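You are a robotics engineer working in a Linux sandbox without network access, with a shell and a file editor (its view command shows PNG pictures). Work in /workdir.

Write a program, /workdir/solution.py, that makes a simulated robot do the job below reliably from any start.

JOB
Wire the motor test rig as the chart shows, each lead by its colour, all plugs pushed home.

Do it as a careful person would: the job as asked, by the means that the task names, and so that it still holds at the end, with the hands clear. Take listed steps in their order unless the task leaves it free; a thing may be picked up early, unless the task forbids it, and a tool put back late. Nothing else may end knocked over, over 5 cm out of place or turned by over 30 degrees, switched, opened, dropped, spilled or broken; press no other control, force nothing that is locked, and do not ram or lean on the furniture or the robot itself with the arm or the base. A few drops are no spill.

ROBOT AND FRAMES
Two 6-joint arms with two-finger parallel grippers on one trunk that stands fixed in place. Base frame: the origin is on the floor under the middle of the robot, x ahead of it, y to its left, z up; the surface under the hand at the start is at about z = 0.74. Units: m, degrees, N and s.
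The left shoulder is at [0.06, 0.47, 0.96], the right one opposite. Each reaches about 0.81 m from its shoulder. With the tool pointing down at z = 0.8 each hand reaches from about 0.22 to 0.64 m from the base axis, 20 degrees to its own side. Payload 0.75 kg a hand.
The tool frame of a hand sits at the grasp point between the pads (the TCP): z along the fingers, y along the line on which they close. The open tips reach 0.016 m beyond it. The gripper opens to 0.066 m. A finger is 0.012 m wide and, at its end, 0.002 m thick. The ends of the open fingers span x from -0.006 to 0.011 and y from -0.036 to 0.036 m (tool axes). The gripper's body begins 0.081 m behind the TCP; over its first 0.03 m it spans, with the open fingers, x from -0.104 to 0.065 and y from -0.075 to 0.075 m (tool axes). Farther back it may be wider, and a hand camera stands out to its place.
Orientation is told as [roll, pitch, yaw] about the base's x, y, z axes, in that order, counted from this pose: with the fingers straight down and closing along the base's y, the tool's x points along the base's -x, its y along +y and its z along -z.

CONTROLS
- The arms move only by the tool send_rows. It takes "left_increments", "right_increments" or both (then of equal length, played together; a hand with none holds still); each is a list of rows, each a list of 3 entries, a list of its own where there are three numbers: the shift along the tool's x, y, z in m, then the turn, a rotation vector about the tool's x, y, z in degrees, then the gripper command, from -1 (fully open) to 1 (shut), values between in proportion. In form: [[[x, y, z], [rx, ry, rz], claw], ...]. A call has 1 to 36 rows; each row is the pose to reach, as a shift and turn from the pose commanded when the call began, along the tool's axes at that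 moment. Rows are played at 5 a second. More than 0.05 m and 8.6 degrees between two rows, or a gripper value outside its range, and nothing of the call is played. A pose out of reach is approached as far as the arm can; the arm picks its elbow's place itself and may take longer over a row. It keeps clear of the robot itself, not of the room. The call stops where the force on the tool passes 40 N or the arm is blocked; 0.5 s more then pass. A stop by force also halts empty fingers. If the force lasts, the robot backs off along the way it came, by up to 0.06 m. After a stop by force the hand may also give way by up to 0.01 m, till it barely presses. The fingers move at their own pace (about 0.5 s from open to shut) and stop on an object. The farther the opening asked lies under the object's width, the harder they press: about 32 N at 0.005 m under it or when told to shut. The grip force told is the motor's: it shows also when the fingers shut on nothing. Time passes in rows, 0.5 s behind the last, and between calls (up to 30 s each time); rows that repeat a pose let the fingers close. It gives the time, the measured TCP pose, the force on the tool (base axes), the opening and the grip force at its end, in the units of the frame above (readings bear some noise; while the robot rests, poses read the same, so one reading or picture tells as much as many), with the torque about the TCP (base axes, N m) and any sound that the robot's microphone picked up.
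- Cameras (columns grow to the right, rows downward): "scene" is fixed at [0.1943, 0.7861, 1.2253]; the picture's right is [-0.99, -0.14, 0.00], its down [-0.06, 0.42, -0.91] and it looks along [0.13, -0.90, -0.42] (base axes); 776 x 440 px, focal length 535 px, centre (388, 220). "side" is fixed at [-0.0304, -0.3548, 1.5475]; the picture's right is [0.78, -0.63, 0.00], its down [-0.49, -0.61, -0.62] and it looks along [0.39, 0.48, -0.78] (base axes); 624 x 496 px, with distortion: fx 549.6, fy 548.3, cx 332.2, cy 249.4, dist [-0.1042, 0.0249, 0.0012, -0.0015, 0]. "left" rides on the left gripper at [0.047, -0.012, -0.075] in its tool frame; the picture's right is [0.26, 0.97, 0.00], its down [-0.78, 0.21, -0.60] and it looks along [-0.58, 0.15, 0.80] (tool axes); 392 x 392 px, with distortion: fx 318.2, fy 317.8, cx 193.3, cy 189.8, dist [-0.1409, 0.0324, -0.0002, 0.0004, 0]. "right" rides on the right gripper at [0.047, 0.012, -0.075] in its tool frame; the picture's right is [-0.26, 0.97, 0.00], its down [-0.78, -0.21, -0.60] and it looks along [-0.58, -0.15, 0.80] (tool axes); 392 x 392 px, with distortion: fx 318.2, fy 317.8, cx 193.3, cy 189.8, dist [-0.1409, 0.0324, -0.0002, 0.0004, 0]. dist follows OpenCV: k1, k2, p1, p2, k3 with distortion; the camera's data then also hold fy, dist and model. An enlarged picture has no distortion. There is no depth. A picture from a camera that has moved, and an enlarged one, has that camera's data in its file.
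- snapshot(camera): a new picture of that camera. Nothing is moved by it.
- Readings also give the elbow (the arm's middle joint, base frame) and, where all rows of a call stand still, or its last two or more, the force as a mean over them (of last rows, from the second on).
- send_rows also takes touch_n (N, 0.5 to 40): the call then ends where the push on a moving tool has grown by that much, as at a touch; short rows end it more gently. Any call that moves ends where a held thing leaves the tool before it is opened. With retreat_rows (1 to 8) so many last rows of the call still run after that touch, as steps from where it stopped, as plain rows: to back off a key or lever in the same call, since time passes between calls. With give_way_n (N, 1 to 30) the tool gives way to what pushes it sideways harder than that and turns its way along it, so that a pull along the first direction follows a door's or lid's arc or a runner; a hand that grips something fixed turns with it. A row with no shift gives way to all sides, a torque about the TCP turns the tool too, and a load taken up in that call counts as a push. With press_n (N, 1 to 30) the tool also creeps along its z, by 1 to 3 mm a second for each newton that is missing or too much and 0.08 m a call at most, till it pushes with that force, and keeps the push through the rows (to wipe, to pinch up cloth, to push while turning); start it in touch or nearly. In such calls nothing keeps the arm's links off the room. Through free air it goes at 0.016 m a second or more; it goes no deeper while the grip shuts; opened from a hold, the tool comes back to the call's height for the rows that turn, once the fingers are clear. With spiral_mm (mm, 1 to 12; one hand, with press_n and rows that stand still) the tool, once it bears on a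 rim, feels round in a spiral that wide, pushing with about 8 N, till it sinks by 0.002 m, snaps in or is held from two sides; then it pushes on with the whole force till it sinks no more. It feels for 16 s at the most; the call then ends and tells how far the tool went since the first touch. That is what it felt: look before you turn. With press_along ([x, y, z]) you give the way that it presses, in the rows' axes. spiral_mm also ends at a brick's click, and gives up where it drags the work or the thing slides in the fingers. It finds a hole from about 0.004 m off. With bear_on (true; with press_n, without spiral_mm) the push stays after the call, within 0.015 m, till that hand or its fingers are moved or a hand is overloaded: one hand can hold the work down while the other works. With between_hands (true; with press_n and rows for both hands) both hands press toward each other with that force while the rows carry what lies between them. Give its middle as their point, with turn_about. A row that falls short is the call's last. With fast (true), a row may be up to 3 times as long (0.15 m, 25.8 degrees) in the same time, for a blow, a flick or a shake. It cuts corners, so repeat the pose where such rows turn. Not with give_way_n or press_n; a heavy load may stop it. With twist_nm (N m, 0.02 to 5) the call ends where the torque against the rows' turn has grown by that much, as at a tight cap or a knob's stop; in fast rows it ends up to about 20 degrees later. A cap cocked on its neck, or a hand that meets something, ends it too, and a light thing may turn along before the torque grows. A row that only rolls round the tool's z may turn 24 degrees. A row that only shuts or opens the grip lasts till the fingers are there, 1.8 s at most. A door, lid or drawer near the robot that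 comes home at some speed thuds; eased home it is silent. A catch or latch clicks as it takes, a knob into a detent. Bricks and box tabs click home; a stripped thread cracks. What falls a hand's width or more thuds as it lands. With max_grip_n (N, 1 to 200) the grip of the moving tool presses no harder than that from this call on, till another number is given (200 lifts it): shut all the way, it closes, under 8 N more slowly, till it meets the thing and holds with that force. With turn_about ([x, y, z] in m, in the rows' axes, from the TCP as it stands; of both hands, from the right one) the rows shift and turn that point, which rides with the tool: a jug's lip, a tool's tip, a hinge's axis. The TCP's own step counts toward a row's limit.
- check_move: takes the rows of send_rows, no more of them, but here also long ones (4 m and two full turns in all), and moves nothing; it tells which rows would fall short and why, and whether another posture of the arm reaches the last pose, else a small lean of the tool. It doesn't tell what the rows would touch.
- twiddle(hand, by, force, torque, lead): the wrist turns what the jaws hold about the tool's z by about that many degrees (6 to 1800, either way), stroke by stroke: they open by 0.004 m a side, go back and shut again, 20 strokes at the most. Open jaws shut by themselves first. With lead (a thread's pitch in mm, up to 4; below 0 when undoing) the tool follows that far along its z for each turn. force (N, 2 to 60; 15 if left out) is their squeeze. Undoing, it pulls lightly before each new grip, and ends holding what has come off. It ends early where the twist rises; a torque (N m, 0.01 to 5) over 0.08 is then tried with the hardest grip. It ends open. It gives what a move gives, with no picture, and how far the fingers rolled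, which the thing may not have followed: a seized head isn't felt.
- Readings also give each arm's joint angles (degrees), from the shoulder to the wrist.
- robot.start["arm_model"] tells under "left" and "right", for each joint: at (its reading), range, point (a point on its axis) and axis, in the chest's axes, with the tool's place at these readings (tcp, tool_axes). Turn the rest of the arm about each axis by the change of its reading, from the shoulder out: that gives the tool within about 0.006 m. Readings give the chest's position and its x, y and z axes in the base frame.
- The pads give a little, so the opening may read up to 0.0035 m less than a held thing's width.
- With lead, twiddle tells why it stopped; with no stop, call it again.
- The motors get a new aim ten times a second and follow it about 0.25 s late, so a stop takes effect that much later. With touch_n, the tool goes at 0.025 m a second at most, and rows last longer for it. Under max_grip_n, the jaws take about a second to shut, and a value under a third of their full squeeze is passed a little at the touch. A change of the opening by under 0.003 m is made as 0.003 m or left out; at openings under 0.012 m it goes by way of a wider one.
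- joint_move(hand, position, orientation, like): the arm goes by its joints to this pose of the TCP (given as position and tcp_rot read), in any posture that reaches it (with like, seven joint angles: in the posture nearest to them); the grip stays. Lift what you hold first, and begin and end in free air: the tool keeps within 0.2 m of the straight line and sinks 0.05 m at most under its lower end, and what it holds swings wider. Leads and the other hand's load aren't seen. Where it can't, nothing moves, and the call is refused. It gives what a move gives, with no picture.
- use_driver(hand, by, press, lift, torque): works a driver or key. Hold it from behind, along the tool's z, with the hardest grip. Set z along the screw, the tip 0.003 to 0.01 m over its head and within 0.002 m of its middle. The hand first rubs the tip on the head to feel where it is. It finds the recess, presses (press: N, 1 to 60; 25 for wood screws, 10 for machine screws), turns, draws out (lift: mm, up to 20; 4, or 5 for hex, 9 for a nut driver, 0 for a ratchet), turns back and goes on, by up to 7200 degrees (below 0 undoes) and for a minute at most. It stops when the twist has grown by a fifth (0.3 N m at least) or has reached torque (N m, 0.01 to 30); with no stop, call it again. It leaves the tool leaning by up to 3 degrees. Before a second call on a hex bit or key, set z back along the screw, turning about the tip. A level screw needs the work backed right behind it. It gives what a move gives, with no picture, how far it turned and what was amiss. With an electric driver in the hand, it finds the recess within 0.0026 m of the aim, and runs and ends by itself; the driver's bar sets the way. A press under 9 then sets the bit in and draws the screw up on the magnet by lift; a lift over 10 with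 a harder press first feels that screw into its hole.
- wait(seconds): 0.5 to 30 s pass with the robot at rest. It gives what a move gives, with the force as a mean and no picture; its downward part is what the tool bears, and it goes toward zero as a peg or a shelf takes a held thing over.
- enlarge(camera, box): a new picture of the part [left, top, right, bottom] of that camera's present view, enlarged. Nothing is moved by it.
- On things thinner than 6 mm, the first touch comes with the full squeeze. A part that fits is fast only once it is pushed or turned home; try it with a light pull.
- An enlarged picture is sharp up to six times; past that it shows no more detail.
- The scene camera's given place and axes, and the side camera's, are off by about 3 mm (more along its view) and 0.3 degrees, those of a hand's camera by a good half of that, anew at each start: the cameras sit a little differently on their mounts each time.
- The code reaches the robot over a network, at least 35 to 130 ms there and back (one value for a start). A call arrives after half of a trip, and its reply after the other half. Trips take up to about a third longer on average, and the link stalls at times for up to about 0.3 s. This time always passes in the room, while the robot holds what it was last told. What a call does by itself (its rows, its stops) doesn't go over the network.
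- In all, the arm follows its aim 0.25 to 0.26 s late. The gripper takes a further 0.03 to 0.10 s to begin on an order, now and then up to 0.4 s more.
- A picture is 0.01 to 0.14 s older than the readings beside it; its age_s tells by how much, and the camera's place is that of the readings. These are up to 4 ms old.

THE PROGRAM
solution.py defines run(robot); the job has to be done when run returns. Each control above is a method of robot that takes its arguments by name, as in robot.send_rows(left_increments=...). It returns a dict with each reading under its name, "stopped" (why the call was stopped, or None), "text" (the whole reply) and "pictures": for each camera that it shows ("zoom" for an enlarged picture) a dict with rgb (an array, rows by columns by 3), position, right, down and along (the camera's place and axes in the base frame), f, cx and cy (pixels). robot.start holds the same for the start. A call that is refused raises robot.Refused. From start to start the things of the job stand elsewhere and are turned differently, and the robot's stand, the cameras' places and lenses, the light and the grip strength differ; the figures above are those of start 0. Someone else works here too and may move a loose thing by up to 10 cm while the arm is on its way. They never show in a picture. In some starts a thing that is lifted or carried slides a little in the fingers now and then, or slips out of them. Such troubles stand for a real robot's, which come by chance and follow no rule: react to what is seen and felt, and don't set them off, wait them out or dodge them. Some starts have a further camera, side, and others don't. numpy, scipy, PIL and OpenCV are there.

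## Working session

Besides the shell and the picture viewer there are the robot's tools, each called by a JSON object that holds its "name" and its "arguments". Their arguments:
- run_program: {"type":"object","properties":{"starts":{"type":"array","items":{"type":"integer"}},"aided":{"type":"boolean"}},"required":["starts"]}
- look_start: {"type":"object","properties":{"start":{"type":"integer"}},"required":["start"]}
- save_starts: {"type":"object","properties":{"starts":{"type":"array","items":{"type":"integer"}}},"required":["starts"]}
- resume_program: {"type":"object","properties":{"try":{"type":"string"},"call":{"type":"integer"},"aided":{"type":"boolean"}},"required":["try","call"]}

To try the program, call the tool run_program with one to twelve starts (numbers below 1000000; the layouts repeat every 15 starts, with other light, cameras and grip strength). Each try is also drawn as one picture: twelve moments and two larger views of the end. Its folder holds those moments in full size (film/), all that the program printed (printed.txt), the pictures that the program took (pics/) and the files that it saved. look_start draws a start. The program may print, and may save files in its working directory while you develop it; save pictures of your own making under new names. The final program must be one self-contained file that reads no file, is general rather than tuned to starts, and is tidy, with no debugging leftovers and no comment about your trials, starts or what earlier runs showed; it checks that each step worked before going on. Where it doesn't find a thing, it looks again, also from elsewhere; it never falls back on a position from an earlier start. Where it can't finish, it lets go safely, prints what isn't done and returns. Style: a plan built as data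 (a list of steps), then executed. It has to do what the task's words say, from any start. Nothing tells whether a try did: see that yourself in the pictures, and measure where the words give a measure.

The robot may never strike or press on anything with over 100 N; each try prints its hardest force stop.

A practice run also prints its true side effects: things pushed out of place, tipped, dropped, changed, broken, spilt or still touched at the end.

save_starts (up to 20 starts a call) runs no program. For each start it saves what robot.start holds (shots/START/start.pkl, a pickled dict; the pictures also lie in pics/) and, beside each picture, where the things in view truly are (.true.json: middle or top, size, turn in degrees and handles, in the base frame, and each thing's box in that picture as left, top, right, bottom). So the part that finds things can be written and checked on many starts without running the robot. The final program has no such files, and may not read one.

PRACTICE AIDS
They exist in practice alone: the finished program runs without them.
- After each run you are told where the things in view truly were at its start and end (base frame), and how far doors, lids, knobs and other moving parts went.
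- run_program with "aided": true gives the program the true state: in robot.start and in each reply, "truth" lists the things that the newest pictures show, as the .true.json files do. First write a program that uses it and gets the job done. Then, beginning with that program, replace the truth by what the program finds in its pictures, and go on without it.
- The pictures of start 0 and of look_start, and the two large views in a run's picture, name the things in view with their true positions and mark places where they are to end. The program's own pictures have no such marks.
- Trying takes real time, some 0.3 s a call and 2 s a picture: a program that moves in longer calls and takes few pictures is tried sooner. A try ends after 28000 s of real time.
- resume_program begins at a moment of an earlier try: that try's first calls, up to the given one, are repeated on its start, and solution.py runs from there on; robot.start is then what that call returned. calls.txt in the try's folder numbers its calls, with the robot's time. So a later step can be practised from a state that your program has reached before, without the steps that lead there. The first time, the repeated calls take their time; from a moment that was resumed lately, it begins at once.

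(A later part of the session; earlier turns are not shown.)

```bash
cd /workdir && sed -n 420,820p lib.py
```

```text
        self.chest = frame(robot.start["chest position"], np.array(robot.start["chest axes"]).T)
        self.zero, self.limits = (np.radians([model[key][j] for j in JOINTS]) for key in ("at", "range"))
        self.pivots, self.axes = (np.array([model[key][j] for j in JOINTS]) for key in ("point", "axis"))
        self.axes /= norm(self.axes, axis=1, keepdims=True)
        self.flange = frame(model["tcp"], Rotation.from_matrix(np.array(model["tool_axes"]).T).as_matrix())
        self.lag, self.claw, self.snapped = np.zeros(6), -1.0, False
        self.note(robot.start)
        self.told_mount = inv(self.pose) @ View(robot.start["pictures"][name]).told
        self.mount, self.mount_found = self.told_mount, False

    def note(self, reply):
        turn = Rotation.from_euler("xyz", reply[self.name + "_tcp_rot"], degrees=True).as_matrix()
        self.pose = frame(reply[self.name + "_position"], turn @ leaning(0)[:3, :3])
        self.angles = self.solve(self.pose, np.radians(reply[self.name + "_joint angles"])[JOINTS])
        self.width = reply[self.name + "_width"]
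        self.force = np.array(reply[self.name + "_contact_force"])

    def chain(self, angles):
        """The tool's pose and the Jacobian at these joint angles."""
        pose, pivots, axes = self.chest, [], []
        for pivot, axis, turn in zip(self.pivots, self.axes, Rotation.from_rotvec(
                self.axes * (angles - self.zero)[:, None]).as_matrix()):
            pivots.append(carried(pose, pivot))
            axes.append(pose[:3, :3] @ axis)
            pose = pose @ frame(pivot - turn @ pivot, turn)
        pose = pose @ self.flange
        return pose, np.hstack([np.cross(axes, pose[:3, 3] - pivots), axes]).T

    def solve(self, goal, angles=None):
        """Joint angles for a pose, sought from the given ones or else from the usual posture."""
        if angles is None:
            bearing = np.arctan2(self.side * (self.pivots[0, 1] - goal[1, 3]), goal[0, 3] - self.pivots[0, 0])
            roll = bearing + self.side * yaw_of(goal @ inv(leaning(0)))
            angles = self.solve(goal, np.array([bearing, 0.4, 1.8, -0.4, 0.9, roll]))
            if angles[4] < 0:
                angles[3:] = angles[3] + np.pi, -angles[4], angles[5] + np.pi
            angles = (angles + np.pi) % (2 * np.pi) - np.pi
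        for _ in range(30):
            pose, jacobian = self.chain(angles)
            step = np.linalg.solve(jacobian.T @ jacobian + 1e-6 * np.eye(6), jacobian.T @ gap(pose, goal))
            angles = angles + step * min(1, 0.4 / (np.abs(step).max() + 1e-9))
            if np.abs(step).max() < 1e-4:
                break
        return angles

    def ease(self, goal):
        """How far a pose is from joint limits, a straight elbow or wrist and the robot's base; below 0 is too near."""
        angles = self.solve(goal)
        if norm(gap(self.chain(angles)[0], goal)) > 1e-3:
            return -1.0
        room = np.minimum(angles - self.limits[:, 0], self.limits[:, 1] - angles).min()
        x, _, z = carried(goal, HAND_REAR).T
        return min(room - 8 * DEG, angles[2] - 35 * DEG, angles[4] - 8 * DEG, angles[4] * np.cos(angles[3]),
                   10 * np.maximum(x - BASE_FRONT, z - BASE_TOP).min())

    def route(self, *poses):
        """A way through free air by these poses, with the tool stood up where the wrist would come straight."""
        way = steps_through(poses, 0.034, 14 * DEG)
        for k in range(len(way) - 1):
            angles = self.solve(way[k])
            pitch_axis = self.chain(angles * (1, 1, 1, 0, 1, 1))[1][3:, 4]
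            way[k] = nudged(way[k], np.r_[0, 0, 0, pitch_axis * max(0, 12 * DEG - angles[4] * np.cos(angles[3]))])
        return way

    def unwind(self):
        """Bring the wrist back to its usual posture if it has flipped over."""
        if self.angles[4] < 0 or abs(self.angles[3]) > 120 * DEG:
            turn = Rotation.from_matrix((self.pose @ inv(leaning(0)))[:3, :3]).as_euler("xyz", degrees=True)
            usual = np.insert(np.degrees(self.solve(self.pose)), 2, 0)
            self.note(self.robot.joint_move(hand=self.name, position=self.pose[:3, 3].tolist(),
                                            orientation=turn.tolist(), like=usual.tolist()))
            self.lag = np.zeros(6)

    def send(self, rows, **limits):
        reply = self.robot.send_rows(**{self.name + "_increments": rows}, **limits)
        self.note(reply)
        self.snapped |= "snap" in str(reply.get("heard"))
        return reply

    def follow(self, goals, stride=0.025, push=None, **limits):
        """Pass through the poses along straight lines, aiming past the last by what friction holds back.

        With push, a force and a torque at the tool, the aim is such that the arm exerts it at the last pose.
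        Tells whether the move ran to its end.
        """
        end = self.solve(goals[-1], self.angles if norm(gap(self.pose, goals[-1])) < 0.3 else None)
        jacobian = self.chain(end)[1]
        heading = np.linalg.lstsq(jacobian, gap(goals[-2] if len(goals) > 1 else self.pose, goals[-1]), rcond=1e-3)[0]
        firmness = np.clip(np.abs(heading) / (0.12 * DEG) - 0.4, 0, 1)
        lag = (1 - firmness) * np.clip(self.lag, -PLAY, PLAY) + firmness * np.sign(heading) * PLAY
        if push is not None:
            lag = 0.8 * PLAY * np.tanh(np.linalg.lstsq(jacobian, np.r_[push[:3], 0, 0, 0], rcond=1e-3)[0]
                                       / (0.4 * norm(push[:3]))) + jacobian.T @ push / STIFFNESS
        aims = [self.chain(self.angles + self.lag)[0], *goals[:-1], self.chain(end + lag)[0]]
        path = steps_through(aims, stride, 5 * DEG)
        path += path[-1:] * int(np.clip(1 + abs(heading[3]) / (3 * DEG), 1, 5))      # the wrist is slow to settle
        origin, before = aims[0], self.angles
        while path:
            part, path = path[:36], path[36:]
            steps = [gap(np.eye(4), inv(origin) @ pose) for pose in part]
            if self.send([[s[:3].tolist(), np.degrees(s[3:]).tolist(), self.claw] for s in steps], **limits)["stopped"]:
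                self.lag = np.zeros(6)
                return False
            origin = part[-1]
        self.lag = lag + end - self.angles
        if push is None:
            slid = 0.7 * firmness * (np.abs(self.angles - before) > 0.3 * DEG)
            self.lag = slid * lag + (1 - slid) * np.clip(self.lag, -PLAY, PLAY)
        return True

    def set_opening(self, width, at_once=True):
        self.claw = float(np.clip(1 - 2 * width / WIDEST, -1, 1))
        if at_once:
            self.send([[[0, 0, 0], [0, 0, 0], self.claw]] * 3)

    def fingers(self, mount=None):
        """The fingers, then their slides, as (shape, pose) in the camera's frame."""
        eye = inv(self.mount if mount is None else mount)
        return [(FINGERS[side][part], eye @ level(0, side * self.width / 2, 0)) for part in (0, 1) for side in (-1, 1)]

    def look(self, around=None, size=0):
        """A picture by the hand's camera: whole, or enlarged about a point in the camera's frame."""
        if around is None:
            return View(self.robot.snapshot(camera=self.name)["pictures"][self.name])
        whole = View(self.robot.start["pictures"][self.name])
        corner = np.clip(whole.project(around) - size / 2, 0, np.array(whole.rgb.shape[1::-1]) - size)
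        box = [int(v) for v in (*corner, *(corner + size))]
        return View(self.robot.enlarge(camera=self.name, box=box)["pictures"]["zoom"])

    def find_mount(self):
        """Measure where the camera sits on the hand by how it sees the fingers."""
        view, best = self.look(), None
        for start in np.array([(0, 0, 0), (0.002, 0, 0.002), (-0.002, 0, -0.002)]):
            result = fit(view, [shape for shape, _ in self.fingers()[:2]],
                         lambda shift: [pose for _, pose in self.fingers(frame(shift) @ self.told_mount)[:2]],
                         np.zeros(3), np.eye(3) * 0.003 ** 2, self.fingers()[2:], guess=start)
            if best is None or share_found(result) > share_found(best):
                best = result
        if share_found(best) > 0.6:
            self.mount, self.mount_found = frame(best.state) @ self.told_mount, True


# ---------------------------------------------------------------- where things truly are

class Bench:
    """A joint belief about the boxes' places, the table's height and the errors of both arms' readings.

    The state holds (x, y, yaw) for each box, the table's height, and for each arm six joint offsets
    and six numbers for the error that these leave, which fades as the arm moves on.
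    Poses are given out in the rig's frame, which is that of the middle box.
    """

    DRIFT = np.array([0.0012] * 3 + [0.35 * DEG] * 3)

    def __init__(self, arms, row):
        x, y, yaw = row
        self.state, self.covariance = np.zeros(34), np.zeros((34, 34))
        self.state[:10] = [v for b in BOXES
                           for v in (x - b.along_row * np.sin(yaw), y + b.along_row * np.cos(yaw), yaw)] + [TABLE_Z]
        shared = np.vstack([[[1, 0, -b.along_row], [0, 1, 0], [0, 0, 1]] for b in BOXES]) * (0.015, 0.02, 3 * DEG)
        own = [0.002, 0.002, 0.7 * DEG] * 3 + [0.003] + [*np.array([1, 1, 1, 2.5, 2.5, 2.5]) * DEG, *self.DRIFT] * 2
        self.covariance[:9, :9] = shared @ shared.T
        self.covariance += np.diag(np.square(own))
        self.slots = {arm.name: 10 + 12 * k for k, arm in enumerate(arms)}
        self.last_seen_at = {arm.name: arm.pose for arm in arms}
        self.filled = set()

    @staticmethod
    def placed(index, state):
        """A box's pose in the base frame."""
        return level(*state[3 * index:3 * index + 2], state[9], state[3 * index + 2])

    @property
    def rig(self):
        return self.placed(1, self.state)

    def box(self, index):
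        return inv(self.rig) @ self.placed(index, self.state)

    def socket(self, name):
        index, offset = SOCKETS[name]
        return self.box(index) @ level(0, offset, SOCKET_HEIGHT)

    def seat(self, name):
        """The pose of a plug that is home in a socket."""
        return self.socket(name) @ level(-PLUG_NOSE, 0, 0)

    def seated_solids(self, camera, but=None):
        """The plugs in the sockets, as (shape, pose) in the camera's frame."""
        return [(shape, inv(camera) @ self.seat(name)) for name in self.filled - {but}
                for shape in (PLUG_BODY, PLUG_SLEEVE, PLUG_CORD)]

    def room(self, tool, opening, plug_skin=PLUG_SKIN):
        """How far a hand at this pose, with the gap between its fingers, stays from the boxes and their plugs."""
        points = carried(inv(tool), np.vstack([carried(self.box(index), skin) for index, skin in enumerate(BOX_SKINS)]
                                              + [carried(self.seat(name), plug_skin) for name in self.filled]))
        as_if_shut = points - np.clip(points, -opening / 2, opening / 2) * (0, 1, 0)
        return min(PALM.distance(points), *[shape.distance(as_if_shut) for shape in SHUT_FINGERS])

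    def levers(self, tool, opening):
        """Whether a hand at this pose would bear on the stiff start of a seated plug's cord and work it loose."""
        return self.room(tool, opening, CORD_SKIN) < 0.001

    def may_run_through(self, colour, points):
        """Where a lead can be: once wired, only within its length of its sockets, and near them not low down."""
        length = sum(norm(points - self.seat(name)[:3, 3], axis=-1) for name in CHART[colour])
        high = points[..., 2] > 0.018 * ramp(points[..., 0], -0.11, -0.085)
        return (length < LEAD_LENGTH + 0.025) & high | (not self.filled.issuperset(CHART[colour]))

    def kept_share(self, arm, pose):
        way = gap(self.last_seen_at[arm.name], pose)
        return 0.98 * np.exp(-norm(way[:3]) / 0.25 - norm(way[3:]) / 1.0)

    def error(self, arm, pose, angles):
        slot = self.slots[arm.name]
        return (arm.chain(angles)[1] @ self.state[slot:slot + 6]
                + self.kept_share(arm, pose) * self.state[slot + 6:slot + 12])

    def tool(self, arm, view=None):
        """Where the arm's tool truly is, or was for a picture just taken."""
        pose = arm.pose if view is None else view.told @ inv(arm.told_mount)
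        return inv(self.rig) @ nudged(pose, self.error(arm, pose, arm.angles))

    def reading_for(self, arm, goal):
        """What the arm will read when its tool truly is at the goal."""
        reading = goal = self.rig @ goal
        angles = arm.angles if norm(gap(arm.pose, goal)) < 0.3 else None
        for _ in range(2):
            angles = arm.solve(reading, angles)
            reading = nudged(goal, -self.error(arm, reading, angles))
        return reading

    def sight(self, arm, view, screens=(), tries=1, needed=0.62):
        """Learn from the boxes and sockets in a hand camera's picture; returns the fit if it was good."""
        slot, pose = self.slots[arm.name], view.told @ inv(arm.told_mount)
        drift, kept = slice(slot + 6, slot + 12), self.kept_share(arm, pose)
        self.state[drift] *= kept
        self.covariance[drift] *= kept
        self.covariance[:, drift] *= kept
        self.covariance[drift, drift] += np.diag(self.DRIFT ** 2 * (1 - kept ** 2))
        self.last_seen_at[arm.name] = pose
        jacobian = arm.chain(arm.angles)[1]
        marks = [(index, level(-0.0002, offset, SOCKET_HEIGHT)) for index, offset in SOCKETS.values()]

        def poses_of(state):
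            eye = inv(nudged(pose, jacobian @ state[slot:slot + 6] + state[drift]) @ arm.mount)
            boxes = [eye @ self.placed(index, state) for index in range(len(BOXES))]
            return boxes + [boxes[index] @ mark for index, mark in marks for _ in SOCKET_SHAPES]

        result = best_fit(view, BOX_SHAPES + SOCKET_SHAPES * len(SOCKETS), poses_of, self.state, self.covariance,
                          arm.fingers() + list(screens), tries)
        if share_found(result) < needed or result.support.sum() < 15:
            return None
        self.state, self.covariance = result.state, result.covariance
        return result


# ---------------------------------------------------------------- the leads on the table

Sighting = namedtuple("Sighting", "view camera solids")
Layer = namedtuple("Layer", "sighting seen cores wide")
CORD_STEP = 0.014


def patch(x0, x1, y0, y1):
    return lattice((x0, y0, 0), (x1, y1, 0), 0.002)


def likeness(rgb, ground):
    """How much each pixel looks like each lead, from 0 to 1, where the bare mat would have the ground's colour."""
    red, blue = np.moveaxis(tints(rgb) - tints(ground), -1, 0)
    chroma, hue = np.hypot(red, blue), np.degrees(np.arctan2(blue, red))
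    darker = np.log((ground[..., 1] + 10.0) / (rgb[..., 1] + 10.0))
    glaring = ramp(chroma, 0.1, 0.16) * ramp(np.abs(hue + 45), 45, 35) * ramp(darker, 0.06, 0)
    like = {"red": ramp(chroma, 0.3, 0.5) * ramp(np.abs(hue - 3), 30, 20),
            "yellow": np.maximum(ramp(chroma, 0.18, 0.32) * ramp(np.abs(hue + 70), 40, 30), glaring),
            "blue": ramp(chroma, 0.15, 0.3) * ramp(np.abs(hue - 105), 35, 22)}
    grey = ramp(chroma, 0.07, 0.13) * ramp(np.abs(hue - 32), 35, 25) * ramp(darker, 0.02, 0.12)
    dark = ramp(darker + np.minimum(red, darker), 0.27, 0.47)
    like["black"] = np.maximum(dark, grey) * ramp(sum(like.values()), 0.7, 0.3)
    return {colour: values.astype(np.float32) for colour, values in like.items()}


def find_mat(rgb, seen, xs):
    """Which cells of a picture from above lie on the mat, and the colour that the bare mat has in each."""
    usual = np.median(rgb[seen], 0)
    stain = norm(tints(rgb) - tints(usual), axis=-1)
    bare = (stain < 0.14) & (rgb[..., 1] > 0.4 * usual[1]) | ~seen
    edge = xs[(xs < -0.2) & ((~bare).sum(0) > 0.7 * seen.sum(0) + 3)].max(initial=-1)
    bare = cv2.morphologyEx(bare.astype(np.uint8), cv2.MORPH_OPEN, disc(7))
    mat = seen & (xs > edge + 0.004) & (cv2.morphologyEx(bare, cv2.MORPH_CLOSE, disc(33)) > 0)
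    plain = (mat & (cv2.dilate(stain, disc(3)) < 0.25))[..., None]
    around = cv2.GaussianBlur((np.dstack([rgb, mat]) * plain).astype(np.float32), (0, 0), 8)
    return mat, cv2.medianBlur(np.where(plain, rgb, around[..., :3] / (around[..., 3:] + 1e-6)).astype(np.uint8), 33)


def breaks(mask):
    """The cells that lie between two pieces of a mask."""
    count, labels, stats, _ = cv2.connectedComponentsWithStats(mask.astype(np.uint8), connectivity=4)
    return sum(cv2.dilate((labels == k).astype(np.uint8), disc(13)) for k in range(1, count) if stats[k, -1] > 20) > 1


class TopView:
    """The table before the boxes as seen from above, pieced together from the hand cameras' pictures."""

    CELL, CORNER = 0.0015, np.array([-0.35, -0.45])

    def __init__(self):
        xs, ys = np.meshgrid(np.arange(self.CORNER[0], 0.04, self.CELL), np.arange(self.CORNER[1], 0.45, self.CELL))
        self.points = np.stack([xs, ys, np.full(xs.shape, PLUG_HALF)], -1)
        self.layers, self.maps = [], dict.fromkeys(CHART, np.zeros(xs.shape, np.float32))
        self.sums = {colour: np.zeros((2, *xs.shape), np.float32) for colour in CHART}

    def add(self, sighting):
        """Take in a picture, less what the solids in it hide."""
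        view, camera, solids = sighting
        points = carried(inv(camera), self.points)
        pixels = view.project(points)
        seen = view.shows(pixels) & (points[..., 2] > 0.01) & (view.sample(pixels, view.clear_of(solids)) > 0.99)
        if not seen.any():
            return
        rgb = view.sample(pixels, cv2.GaussianBlur(view.rgb, (0, 0), 0.7))
        mat, ground = find_mat(rgb, seen, self.points[0, :, 0])
        rgb = np.where(mat[..., None], rgb, ground)
        likes, vivid, cores, wide = likeness(rgb, ground), np.ptp(rgb / (ground + 1.0), axis=-1), {}, {}
        for colour, like in likes.items():
            others = sum(values for other, values in likes.items() if other not in (colour, "black"))
            weight = seen * ramp(cv2.dilate(others, np.ones((5, 5))), 0.7, 0.3)
            cores[colour] = like * weight * mat > 0.5
            if colour != "black" and cores[colour].any():
                cores[colour] &= vivid > 0.6 * np.median(vivid[cores[colour]])
            # Closing fills in the tops of plugs where glare has washed their colour out.
            filled = cv2.morphologyEx(like * weight * mat, cv2.MORPH_CLOSE, disc(7))
            self.sums[colour] += filled, np.maximum(weight, filled)
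            self.maps[colour] = self.sums[colour][0] / np.maximum(self.sums[colour][1], 1)
            wide[colour] = cv2.dilate(filled if colour == "black" else np.maximum(filled, like * mat), np.ones((3, 3)))
        # Any colour has a dark fringe, so beside or above one only deep darkness tells the black lead.
        inky = ramp(np.log((ground.max(-1) + 10.0) / (rgb.max(-1) + 10.0)), 0.4, 0.6) * ramp(vivid, 0.4, 0.3)
        wide["inky"] = np.maximum(wide["black"], cv2.dilate(inky.astype(np.float32), np.ones((3, 3))))
        self.layers.append(Layer(sighting, seen.astype(np.float32), cores, wide))

    def read(self, image, points):
        """A map's values at rows of points."""
        cells = (points[..., :2] - self.CORNER) / self.CELL
        return cv2.remap(image, cells.astype(np.float32), None, cv2.INTER_LINEAR)

    def share(self, colours, pose, *rectangle):
        """How much of a rectangle in the frame of a pose is taken up by leads of these colours."""
        return sum(self.read(self.maps[colour], carried(pose, patch(*rectangle))[None]).mean() for colour in colours)

    def risk(self, but, points, bench):
        """For each row of points in space, how likely a lead other than the given one runs through any of them.

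        A lead can only be where every picture that shows the place has its colour.
        """
        least = {colour: 2.0 * bench.may_run_through(colour, points) for colour in CHART if colour != but}
        if "black" in least:
            least["inky"] = least["black"] * (points[..., 2] > 0.016)       # lower down it may be a shadow
        for layer in self.layers:
            eye = layer.sighting.camera[:3, 3]
            below = eye + (points - eye) * (eye[2] - PLUG_HALF) / (eye[2] - points[..., 2:])
            seen = self.read(layer.seen, below) > 0.9
            for colour, values in least.items():
                values[seen] = np.minimum(values, self.read(layer.wide[colour], below))[seen]
        worst = np.max(list(least.values()), 0)
        return np.sort(np.where(worst > 1, 0.3, worst), 1)[:, -4:].mean(1)

    def cord(self, colour, plug):
        """Poses along the cord behind a plug, CORD_STEP apart, with how plainly it lies on the table at each."""
        here, trail = plug @ level(PLUG_TAIL, 0, 0), []
        for _ in range(7):
            here = max((here @ level(0, 0, 0, turn * DEG) for turn in sorted(range(-36, 37, 4), key=abs)),
                       key=lambda pose: self.share([colour], pose, -0.022, -0.004, -0.001, 0.001))
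            here = here @ level(-CORD_STEP, 0, 0)
            trail.append((here, self.share([colour], here, -0.006, 0.006, 0, 0)))
        return trail

    def crossings(self):
        """The pairs of leads of which the first runs over the second.

        The lower lead is seen broken there. So is the black one beside any colour, so its breaks count for less.
        """
        votes = {(upper, lower): (1 if lower == "black" else 2) * sum(
            (breaks(layer.cores[lower]) & layer.cores[upper]).any() for layer in self.layers)
            for upper, lower in permutations(CHART, 2)}
        log("over", {k: int(v) for k, v in votes.items() if v})  # dev
        return {pair for pair in votes if votes[pair] > votes[pair[::-1]]}

    def blobs(self, colour, count, doubted=()):
        """Poses and scores of the patches of a colour that are most like a lying plug, at most so many.

        Patches score less where they agree with doubted poses.
        """
        image = self.maps[colour]
        thick = cv2.GaussianBlur(image, (0, 0), 0.003 / self.CELL)
        spots = self.points[thick > max(0.35, np.sort(thick, None)[-2000])]
        if not len(spots):
            return []
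        headings, scores = np.arange(-180, 180, 4) * DEG, []
        near_cord = cv2.dilate(np.maximum(image, 0.5 * np.max(list(self.maps.values()), 0)), disc(9))
        for heading in headings:
```

```bash
cd /workdir && sed -n 820,1200p lib.py
```

```text
        for heading in headings:
            def cover(*rectangle, of=image):
                return self.read(of, spots[:, None] + carried(level(0, 0, 0, heading), patch(*rectangle))).mean(1)

            corners = [cover(0, end * 0.015, side * 0.003, side * 0.005) for end in (-1, 1) for side in (-1, 1)]
            bare = (cover(-0.014, 0.014, 0.011, 0.013) + cover(-0.014, 0.014, -0.013, -0.011)
                    + cover(-0.03, -0.018, 0.006, 0.008) + cover(-0.03, -0.018, -0.008, -0.006)
                    + 2 * cover(0.018, 0.026, -0.005, 0.005))
            doubt = sum((norm(spots - pose[:3, 3], axis=1) < 0.02) * (np.cos(heading - yaw_of(pose)) > 0)
                        for pose in doubted)
            tail = 0.2 * cover(-0.036, -0.016, -0.001, 0.001) + 0.15 * cover(-0.062, -0.042, 0, 0, of=near_cord) - 0.05
            scores.append((0.6 * np.mean(corners, 0) + 0.4 * np.min(corners, 0) + tail - 0.2 * bare)
                          * (0.6 + 0.4 * 0.6 ** doubt))
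        scores, found = np.array(scores), []
        while len(found) < count and scores.max() > 0.35:
            turn, spot = np.unravel_index(scores.argmax(), scores.shape)
            found.append((level(*spots[spot], headings[turn]), scores.max()))
            x, y, _ = carried(inv(found[-1][0]), spots).T
            scores[:, (np.abs(x + 0.005) < 0.03) & (np.abs(y) < 0.009)] = 0
        return found

    def plugs(self, colour, count, doubted=()):
        """Poses and scores of the likeliest lying plugs of a colour, judged by both their patch and their outline."""
        found = []
        for blob, score in self.blobs(colour, count + 2, doubted):
            fits = [(0.3, blob)]
            for (view, camera, solids), seen, _, _ in self.layers:
                in_view = self.read(seen, carried(blob, PLUG_SKIN)[None]).mean() > 0.7
                if in_view and max(share for share, _ in fits) < 0.8:
                    pose, share = fit_plug(view, inv(camera) @ blob, SCANNED, solids, tries=6 if score > 0.55 else 1)
                    fits.append((share, camera @ pose))
            share, pose = max(fits, key=lambda pair: pair[0])
            log("   cand", colour, mm(blob[:2, 3]), "%.0f blob %.2f" % (yaw_of(blob) / DEG, score), np.round([f[0] for f in fits[1:]], 2), truth_gap(pose, colour))  # dev
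            found.append((level(*pose[:2, 3], PLUG_HALF, yaw_of(pose)), 0.6 * score + 0.4 * share))
        return sorted(found, key=lambda pair: -pair[1])[:count]


# ---------------------------------------------------------------- handling plugs

OPENING, HOVER, CARRY_HEIGHT = 0.024, 0.06, 0.06
SLIT = 0.02         # the opening with which the fingers go down beside a lying plug
EMPTY = 0.0005      # fingers that shut further than this hold nothing
RISE = 0.013        # how much higher than for a grip the fingertips clear a lying plug
SKIM = 0.004        # how far what is gripped is raised to slide it over the table
BEHIND = -0.07      # the foremost x at which a lifted plug clears those in the sockets
MISSED = 0.004      # a pin that gets no deeper than this has missed its hole
PIN_LENGTH = PLUG_TIP - PLUG_NOSE

# How to take hold of a lead: the pose of its plug or a piece of its cord, the tool's pose in that frame,
# as shifts (x, y) from there where the fingers come down and where they draw it to along the table,
# and whether they come down open, which catches a cord that hangs in the air.
Way = namedtuple("Way", "site grip landing leaving astride")


def grip_pose(tilt, along=-0.003):
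    """The tool's pose in the frame of a plug that it holds, with the fingertips just clear of the table."""
    return level(along, 0, 0.002 - PLUG_HALF + 0.005 * abs(np.sin(tilt))) @ leaning(tilt) @ frame(-FINGER_TIP)


def gripped_at(grip):
    """How far along the plug the fingertips are."""
    return carried(grip, FINGER_TIP)[0]


def drawn_back(tool, distance):
    return tool @ level(0, 0, -distance)


def raised(pose, height):
    """The pose, lifted to this height if it is lower."""
    return level(0, 0, max(0, height - pose[2, 3])) @ pose


def levelled(pose):
    return level(*pose[:3, 3], yaw_of(pose))


def unrolled(pose):
    return levelled(pose) @ twist(0, 0, 0, 0, -np.arcsin(pose[2, 0]), 0)


class Hand:
    """An arm that moves in the rig's frame. While it holds a plug, held is that plug's pose in the tool's frame."""

    def __init__(self, arm, bench):
        self.arm, self.bench = arm, bench
        self.held, self.held_width, self.lifted_from, self.sighted = None, 0.0, None, False
        # The camera judges distance poorly, which errs the pin's height: the aims to try, against the hole as seen.
        self.aims = deque([-0.0006, 0.0002, -0.0014])
        self.tug = None         # the force in N at which a move with a lead in the fingers ends

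    @property
    def pose(self):
        return self.bench.tool(self.arm)

    def ease(self, *goals):
        return min(self.arm.ease(self.bench.rig @ goal) for goal in goals)

    def go(self, *goals, stride=0.025, within=0.008, **limits):
        """Move the tool through the poses, and on to the last until it is there."""
        for _ in range(3):
            ran = self.arm.follow([self.bench.reading_for(self.arm, goal) for goal in goals], stride, **limits)
            if self.held is not None and self.arm.width < 0.55 * self.held_width:
                self.held = None
                raise Failed("the plug slipped out of the fingers")
            if not ran:
                raise Failed("the %s arm was stopped" % self.arm.name)
            miss, goals = gap(self.pose, goals[-1]), goals[-1:]
            log("   go", self.arm.name, mm(goals[-1][:3, 3]), "miss", six(miss), np.round(self.arm.angles / DEG), self.arm.force)  # dev
            if norm(miss[:3]) < within and norm(miss[3:]) < 2 * DEG:
                return
            if norm(self.arm.force) > (7 if norm(miss[:3]) > 0.012 else 18):
                raise Failed("the %s hand is held up" % self.arm.name)
        if norm(miss[:3]) > 0.01 or norm(miss[3:]) > 5 * DEG:
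            raise Failed("the %s arm does not get there" % self.arm.name)

    def fly(self, *goals, stride=0.035, **limits):
        """Move the tool through free air."""
        route = self.arm.route(*[self.bench.rig @ goal for goal in (self.pose, *goals)])
        self.go(*[inv(self.bench.rig) @ pose for pose in route], stride=stride, **limits)

    def travel(self, goal, opening):
        """Move the empty hand over the leads to a pose, and open it so far on the way."""
        self.arm.set_opening(opening, at_once=False)
        self.fly(raised(self.pose, 0.09), raised(goal, 0.09), goal)

    def move_plug(self, *poses, **options):
        self.go(*[pose @ inv(self.held) for pose in poses], **options)

    def look(self, around=None, size=200, **options):
        """Take a picture, enlarged about a point if one is given, and learn from the boxes in it."""
        arm, bench = self.arm, self.bench
        view = arm.look(None if around is None else carried(inv(self.pose @ arm.mount), around), size)
        screens = bench.seated_solids(bench.tool(arm, view) @ arm.mount)
        if self.held is not None:
            screens += [(shape, inv(arm.mount) @ self.held) for shape in (*PLUG_SHAPES, PLUG_CORD)]
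        self.sighted = bench.sight(arm, view, screens, **options) is not None
        camera = bench.tool(arm, view) @ arm.mount
        boxes = [(shape, inv(camera) @ bench.box(index)) for index, shape in enumerate(BOX_SHAPES)]
        return Sighting(view, camera, arm.fingers() + bench.seated_solids(camera) + boxes)

    def locate(self, plug, colour):
        """Look closely at a plug that lies flat on the table or else propped on a cord; returns its pose."""
        self.look()
        view, camera, solids = self.look(plug[:3, 3])
        pose, share = fit_plug(view, inv(camera) @ plug, LYING, solids, tries=4)
        found = levelled(camera @ pose)
        if share < 0.8:
            _, other = fit_plug(view, inv(camera) @ found @ level(0, 0, 0, np.pi), LYING, solids, tries=3)
            if other > max(share + 0.1, 0.7):
                raise Misread("the %s plug lies the other way round" % colour)
            pose, other = fit_plug(view, inv(camera) @ plug, PROPPED, solids, tries=10)
            log("  flat %.2f propped %.2f" % (share, other), six(gap(np.eye(4), inv(plug) @ camera @ pose)))  # dev
            if other > share + 0.12:
                found, share = raised(unrolled(camera @ pose), PLUG_HALF), other
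        log("  lying %.2f" % share, six(gap(plug, found)), "z", mm(found[2, 3]), truth_gap(found, colour))  # dev
        if share < 0.55:
            raise Misread("the %s plug is not where it was seen" % colour)
        return found

    def come_down(self, site, way):
        """Come down to just above a grip; as a rule shut, so that hanging cords are pushed aside and none is caught."""
        above = level(0, 0, RISE) @ site @ way.grip
        beside = level(*way.landing, 0) @ above
        self.arm.set_opening(OPENING if way.astride else 0)
        self.go(drawn_back(beside, 0.035), beside, above, stride=0.008, within=0.003)
        self.arm.set_opening(SLIT)

    def close_at(self, tool, least, most=0.0128):
        """Close the fingers at a pose, on something whose width lies between these limits."""
        self.go(tool, stride=0.008, within=0.003)
        self.arm.set_opening(0)
        log("  width", self.arm.width)  # dev
        if not least < self.arm.width < most:
            raise Failed("the fingers closed on %s" % ("nothing" if self.arm.width < 0.01 else "too much"))

    def close_on(self, plug, grip, **limits):
        self.close_at(plug @ grip, 0.009, **limits)
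        self.held, self.held_width, self.lifted_from = inv(grip), self.arm.width, None

    def slide(self, way, height):
        """Draw what is gripped along the table, out from under any cords, and end so much higher."""
        tool, shifts = self.pose, ((*way.landing, SKIM), (*way.leaving, SKIM), (*way.leaving, height))
        self.go(level(0, 0, SKIM) @ tool)
        self.go(*[level(*shift) @ tool for shift in shifts], stride=0.004, touch_n=self.tug)

    def drag(self, way, colour):
        """Move a lead on the table by its plug or its cord."""
        site = way.site
        self.travel(drawn_back(site @ way.grip, HOVER), OPENING)
        with suppress(Misread):
            site = self.locate(site, colour) if site[2, 3] >= PLUG_HALF else site
        self.come_down(site, way)
        self.close_at(site @ way.grip, EMPTY)
        self.slide(way, 0.003)
        self.let_go()

    def pick_up(self, way, colour):
        """Take a plug off the table."""
        self.travel(drawn_back(way.site @ way.grip, HOVER), OPENING)
        plug = self.locate(way.site, colour)
        self.come_down(plug, way)
        plug = self.locate(plug, colour)
        self.close_on(plug, way.grip)
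        self.slide(way, 0.03)
        self.lifted_from = level(*way.leaving, 0) @ levelled(plug)
        view = self.look((self.pose @ self.held)[:3, 3]).view
        if self.check_hold(view) and colour_of(view, inv(self.arm.mount) @ self.held) != colour:
            raise Misread("the plug that was taken is not the %s one" % colour)

    def check_hold(self, view):
        """Measure how the plug sits in the fingers; tells whether that worked."""
        for scale, tries in ((0.5, 1), (1.5, 8)):
            pose, share = fit_plug(view, inv(self.arm.mount) @ self.held, HELD * scale, self.arm.fingers(), tries)
            if share > 0.8:
                break
        log("  held %.2f" % share, six(gap(np.eye(4), inv(self.held) @ self.arm.mount @ pose)), truth_gap(self.pose @ self.arm.mount @ pose))  # dev
        if share > 0.55:
            self.held = self.arm.mount @ pose
        return share > 0.55

    def carry(self, goal, via_y=None):
        """Bring the plug to a pose, first to the side and then ahead, so that its twin stays behind."""
        start, yaw = levelled(self.pose @ self.held), yaw_of(goal)
        x, y = min(goal[0, 3], BEHIND), goal[1, 3] if via_y is None else via_y
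        poses = (raised(start, CARRY_HEIGHT), level(min(start[0, 3], x), y, CARRY_HEIGHT, yaw),
                 level(x, y, CARRY_HEIGHT, yaw), level(x, goal[1, 3], CARRY_HEIGHT, yaw), goal)
        self.fly(*[pose @ inv(self.held) for pose in poses], stride=0.02, touch_n=self.tug)

    def before(self, name, distance):
        """The pose of a plug whose pin ends so far before a socket."""
        return self.bench.socket(name) @ level(-PLUG_TIP - distance, 0, self.aims[0])

    def tip_error(self, name):
        """Where the pin's tip is and how it is turned, against the mouth of a socket."""
        mouth, tip = (pose @ level(PLUG_TIP, 0, 0) for pose in (self.before(name, 0), self.pose @ self.held))
        return gap(np.eye(4), inv(mouth) @ tip)

    def check_tip(self):
        """Measure the boxes' places and the hold on the plug anew; tells whether the plug was made out."""
        self.look()
        return self.check_hold(self.look(carried(self.pose @ self.held, np.array([PLUG_NOSE, 0, 0]))).view)

    def line_up(self, name):
        """Bring the pin's tip just before the socket's hole, always from behind; tells whether it is in line."""
        for distance in (0.013, 0.004, None):
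            seen = self.check_tip()
            log("  tip", six(self.tip_error(name)), seen, self.sighted)  # dev
            tool = self.bench.seat(name) @ inv(self.held)
            if (gripped_at(inv(self.held)) < -0.014 or self.ease(tool) < -5 * DEG
                    or self.bench.room(tool, self.arm.width) < 0.002):
                raise Failed("the plug sits badly in the fingers")
            if distance:
                self.move_plug(self.before(name, distance), stride=0.008)
        return seen and norm(self.tip_error(name)[1:3]) < 0.0025

    def press(self, name, force):
        """Push the held plug straight along the socket's axis."""
        arm, bench = self.arm, self.bench
        depth = self.tip_error(name)[0] + 0.001 * (force > 1)
        goal = bench.reading_for(arm, self.before(name, -depth) @ inv(self.held))
        push = (bench.rig @ bench.socket(name))[:3, 0] * force
        lever = goal[:3, :3] @ carried(self.held, np.array([PLUG_TIP, 0, 0]))
        ran = arm.follow([goal], 0.003, np.r_[push, np.cross(lever, push)])
        log("  press", force, six(self.tip_error(name)), arm.force, arm.width, arm.snapped)  # dev
        return ran

    def push_home(self, name):
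        """Push ever harder till the plug is home or has plainly missed the hole; tells whether it snapped in."""
        self.arm.snapped = False
        for force in (3, 6, 10, 14, 18, 22, 25, 28, 31):
            ran, depth = self.press(name, force), self.tip_error(name)[0]
            if not ran or self.arm.snapped or (force >= 10 and depth < MISSED) or (force >= 18 and depth > PIN_LENGTH):
                break
        self.press(name, force / 2)
        self.press(name, 0.5)
        return self.arm.snapped

    def insert(self, name):
        """Put the held plug home; the hand starts a little way before the socket."""
        for _ in range(4):
            if self.line_up(name):
                self.move_plug(self.before(name, -0.002), stride=0.004)
                if self.push_home(name) or (self.check_tip() and self.tip_error(name)[0] > PIN_LENGTH - 0.001):
                    return
                log("  no snap", six(self.tip_error(name)))  # dev
                self.aims.rotate(-1 if self.tip_error(name)[0] < MISSED else 1)     # higher if it missed, else lower
            self.move_plug(self.before(name, 0.026), stride=0.006)
        raise Failed("the plug does not go into %s" % name)

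    def let_go(self):
        """Draw the hand back, open unless it is shut on nothing."""
        self.held = None
        if self.arm.width > EMPTY:
            self.arm.set_opening(OPENING)
        self.go(drawn_back(self.pose, HOVER), stride=0.015)

    def lay_down(self, spot):
        self.move_plug(raised(spot, 0.025), raised(spot, PLUG_HALF + 0.001), stride=0.01)
        self.let_go()

    def seated(self, name):
        """The pose in which a plug of the right colour is seen in a socket, or None."""
        self.look()
        view, camera, _ = self.look(self.bench.seat(name)[:3, 3], 160)
        seat, pose, share = inv(camera) @ self.bench.seat(name), None, -1.0
        screens = self.arm.fingers() + self.bench.seated_solids(camera, but=name)
        for out in np.arange(0.0005, PIN_LENGTH, 0.0025):
            other, found = fit_plug(view, seat @ level(-out, 0, 0), SEATED, screens, 2, [PLUG_BODY, PLUG_SLEEVE])
            if found > share + 0.04:
                pose, share = other, found
        log("  seated %s %.2f" % (name, share), six(gap(np.eye(4), inv(seat) @ pose)), colour_of(view, pose), truth_gap(self.bench.seat(name)))  # dev
        if share > (0.5 if name in self.bench.filled else 0.65) and colour_of(view, pose) == COLOUR_FOR[name]:
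            return camera @ pose
        return None

    def push_again(self, name, plug):
        """Take hold of a plug that sticks out of a socket below the hand, and push it home."""
        grip = grip_pose(30 * DEG)
        self.go(drawn_back(levelled(plug) @ grip, 0.02), stride=0.008, within=0.003)
        self.close_on(levelled(plug), grip, most=0.018)     # it may have rolled onto its corners
        self.push_home(name)
        self.let_go()


# ---------------------------------------------------------------- choosing how to take a plug

Choice = namedtuple("Choice", "merit risk hand way")

LIFTING_TILTS = (30, 25, 35, 20, 40, 15, 10)        # degrees; what a plug can be pushed home with
DRAGGING_TILTS = (10, 25, 35, -5, -20)
LANDINGS, SHIFTS = (np.array([point[:2] for point in lattice((-reach, -reach, 0), (reach, reach, 0), step)
                              if norm(point) < reach + 0.004]) for reach, step in ((0.016, 0.008), (0.072, 0.012)))
ABOVE_NOSE = lattice((0.0, -0.008, 0.008), (PLUG_TIP + 0.003, 0.008, 0.032), 0.004)
AT_WAIST = lattice((-0.014, -0.015, 0.002), (0.008, 0.015, 0.012), 0.005)
SURROUNDINGS = lattice((-0.03, -0.022, 0.004), (PLUG_TIP, 0.022, 0.032), 0.005)
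LEAST_EASE = -3 * DEG
LEVERING = 14                                       # the risk of bearing on a seated plug's cord


def shaft(tool, half_width, low, high):
    """Points that fill the fingers' way down to a pose, between two heights."""
    tips = carried(tool, FINGER_TIP + lattice((-0.005, -half_width, 0), (0.005, half_width, 0), 0.004))
    rises = np.arange(low, high, 0.004) - tips[:, 2:]
    return (tips[:, None] + rises[..., None] * tool[:3, 2] / tool[2, 2]).reshape(-1, 3)


class Approach:
    """Weighs the ways to take one plug so that no other lead gets between the fingers or onto the plug."""

    def __init__(self, hands, top, colour, plug, tried):
        self.hands, self.bench, self.top = hands, hands[0].bench, top
        self.colour, self.plug, self.tried = colour, plug, tried

    def risks(self, points, shifts=np.zeros((1, 2)), start=None):
        """What it costs that other leads may run through the points after each shift, or on the way from a start."""
        path = shifts[:, None] if start is None else np.linspace(start, shifts, 14, axis=1)
        moved = points + np.dstack([path, np.zeros(path.shape[:2])])[:, :, None]
        chances = self.top.risk(self.colour, moved.reshape(len(shifts), -1, 3), self.bench)
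        return 25 * np.maximum(chances - 0.2, 0)

    def is_open(self):
        """Whether the plug can plainly be taken and lifted where it lies."""
        return self.risks(carried(self.plug, SURROUNDINGS))[0] < 3

    def lifting_grips(self):
        for tilt, along in product(LIFTING_TILTS, (-0.003, -0.008, 0.002)):
            yield 500 * abs(along + 0.003) + 0.3 * abs(tilt - 30), self.plug, grip_pose(tilt * DEG, along)

    def dragging_grips(self):
        trail = self.top.cord(self.colour, self.plug)
        sites = [(0, self.plug)] + [(2 + 0.4 * k + 8 * (1 - share), level(0, 0, -0.002) @ pose)
                                    for k, (pose, share) in enumerate(trail) if share > 0.5]
        for (cost, site), tilt, turn in product(sites, DRAGGING_TILTS, (0, np.pi)):
            yield cost + 0.1 * abs(tilt - 10), site, level(0, 0, 0, turn) @ grip_pose(tilt * DEG, 0)

    def rated(self, grips, goals):
        """Those of the grips for which there is room, with their full costs and the risk of catching a cord."""
        for cost, site, grip in grips:
            tool, along = site @ grip, gripped_at(grip)
            room = min([self.bench.room(drawn_back(tool, back), OPENING) for back in (0, 0.02, 0.04, HOVER)]
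```

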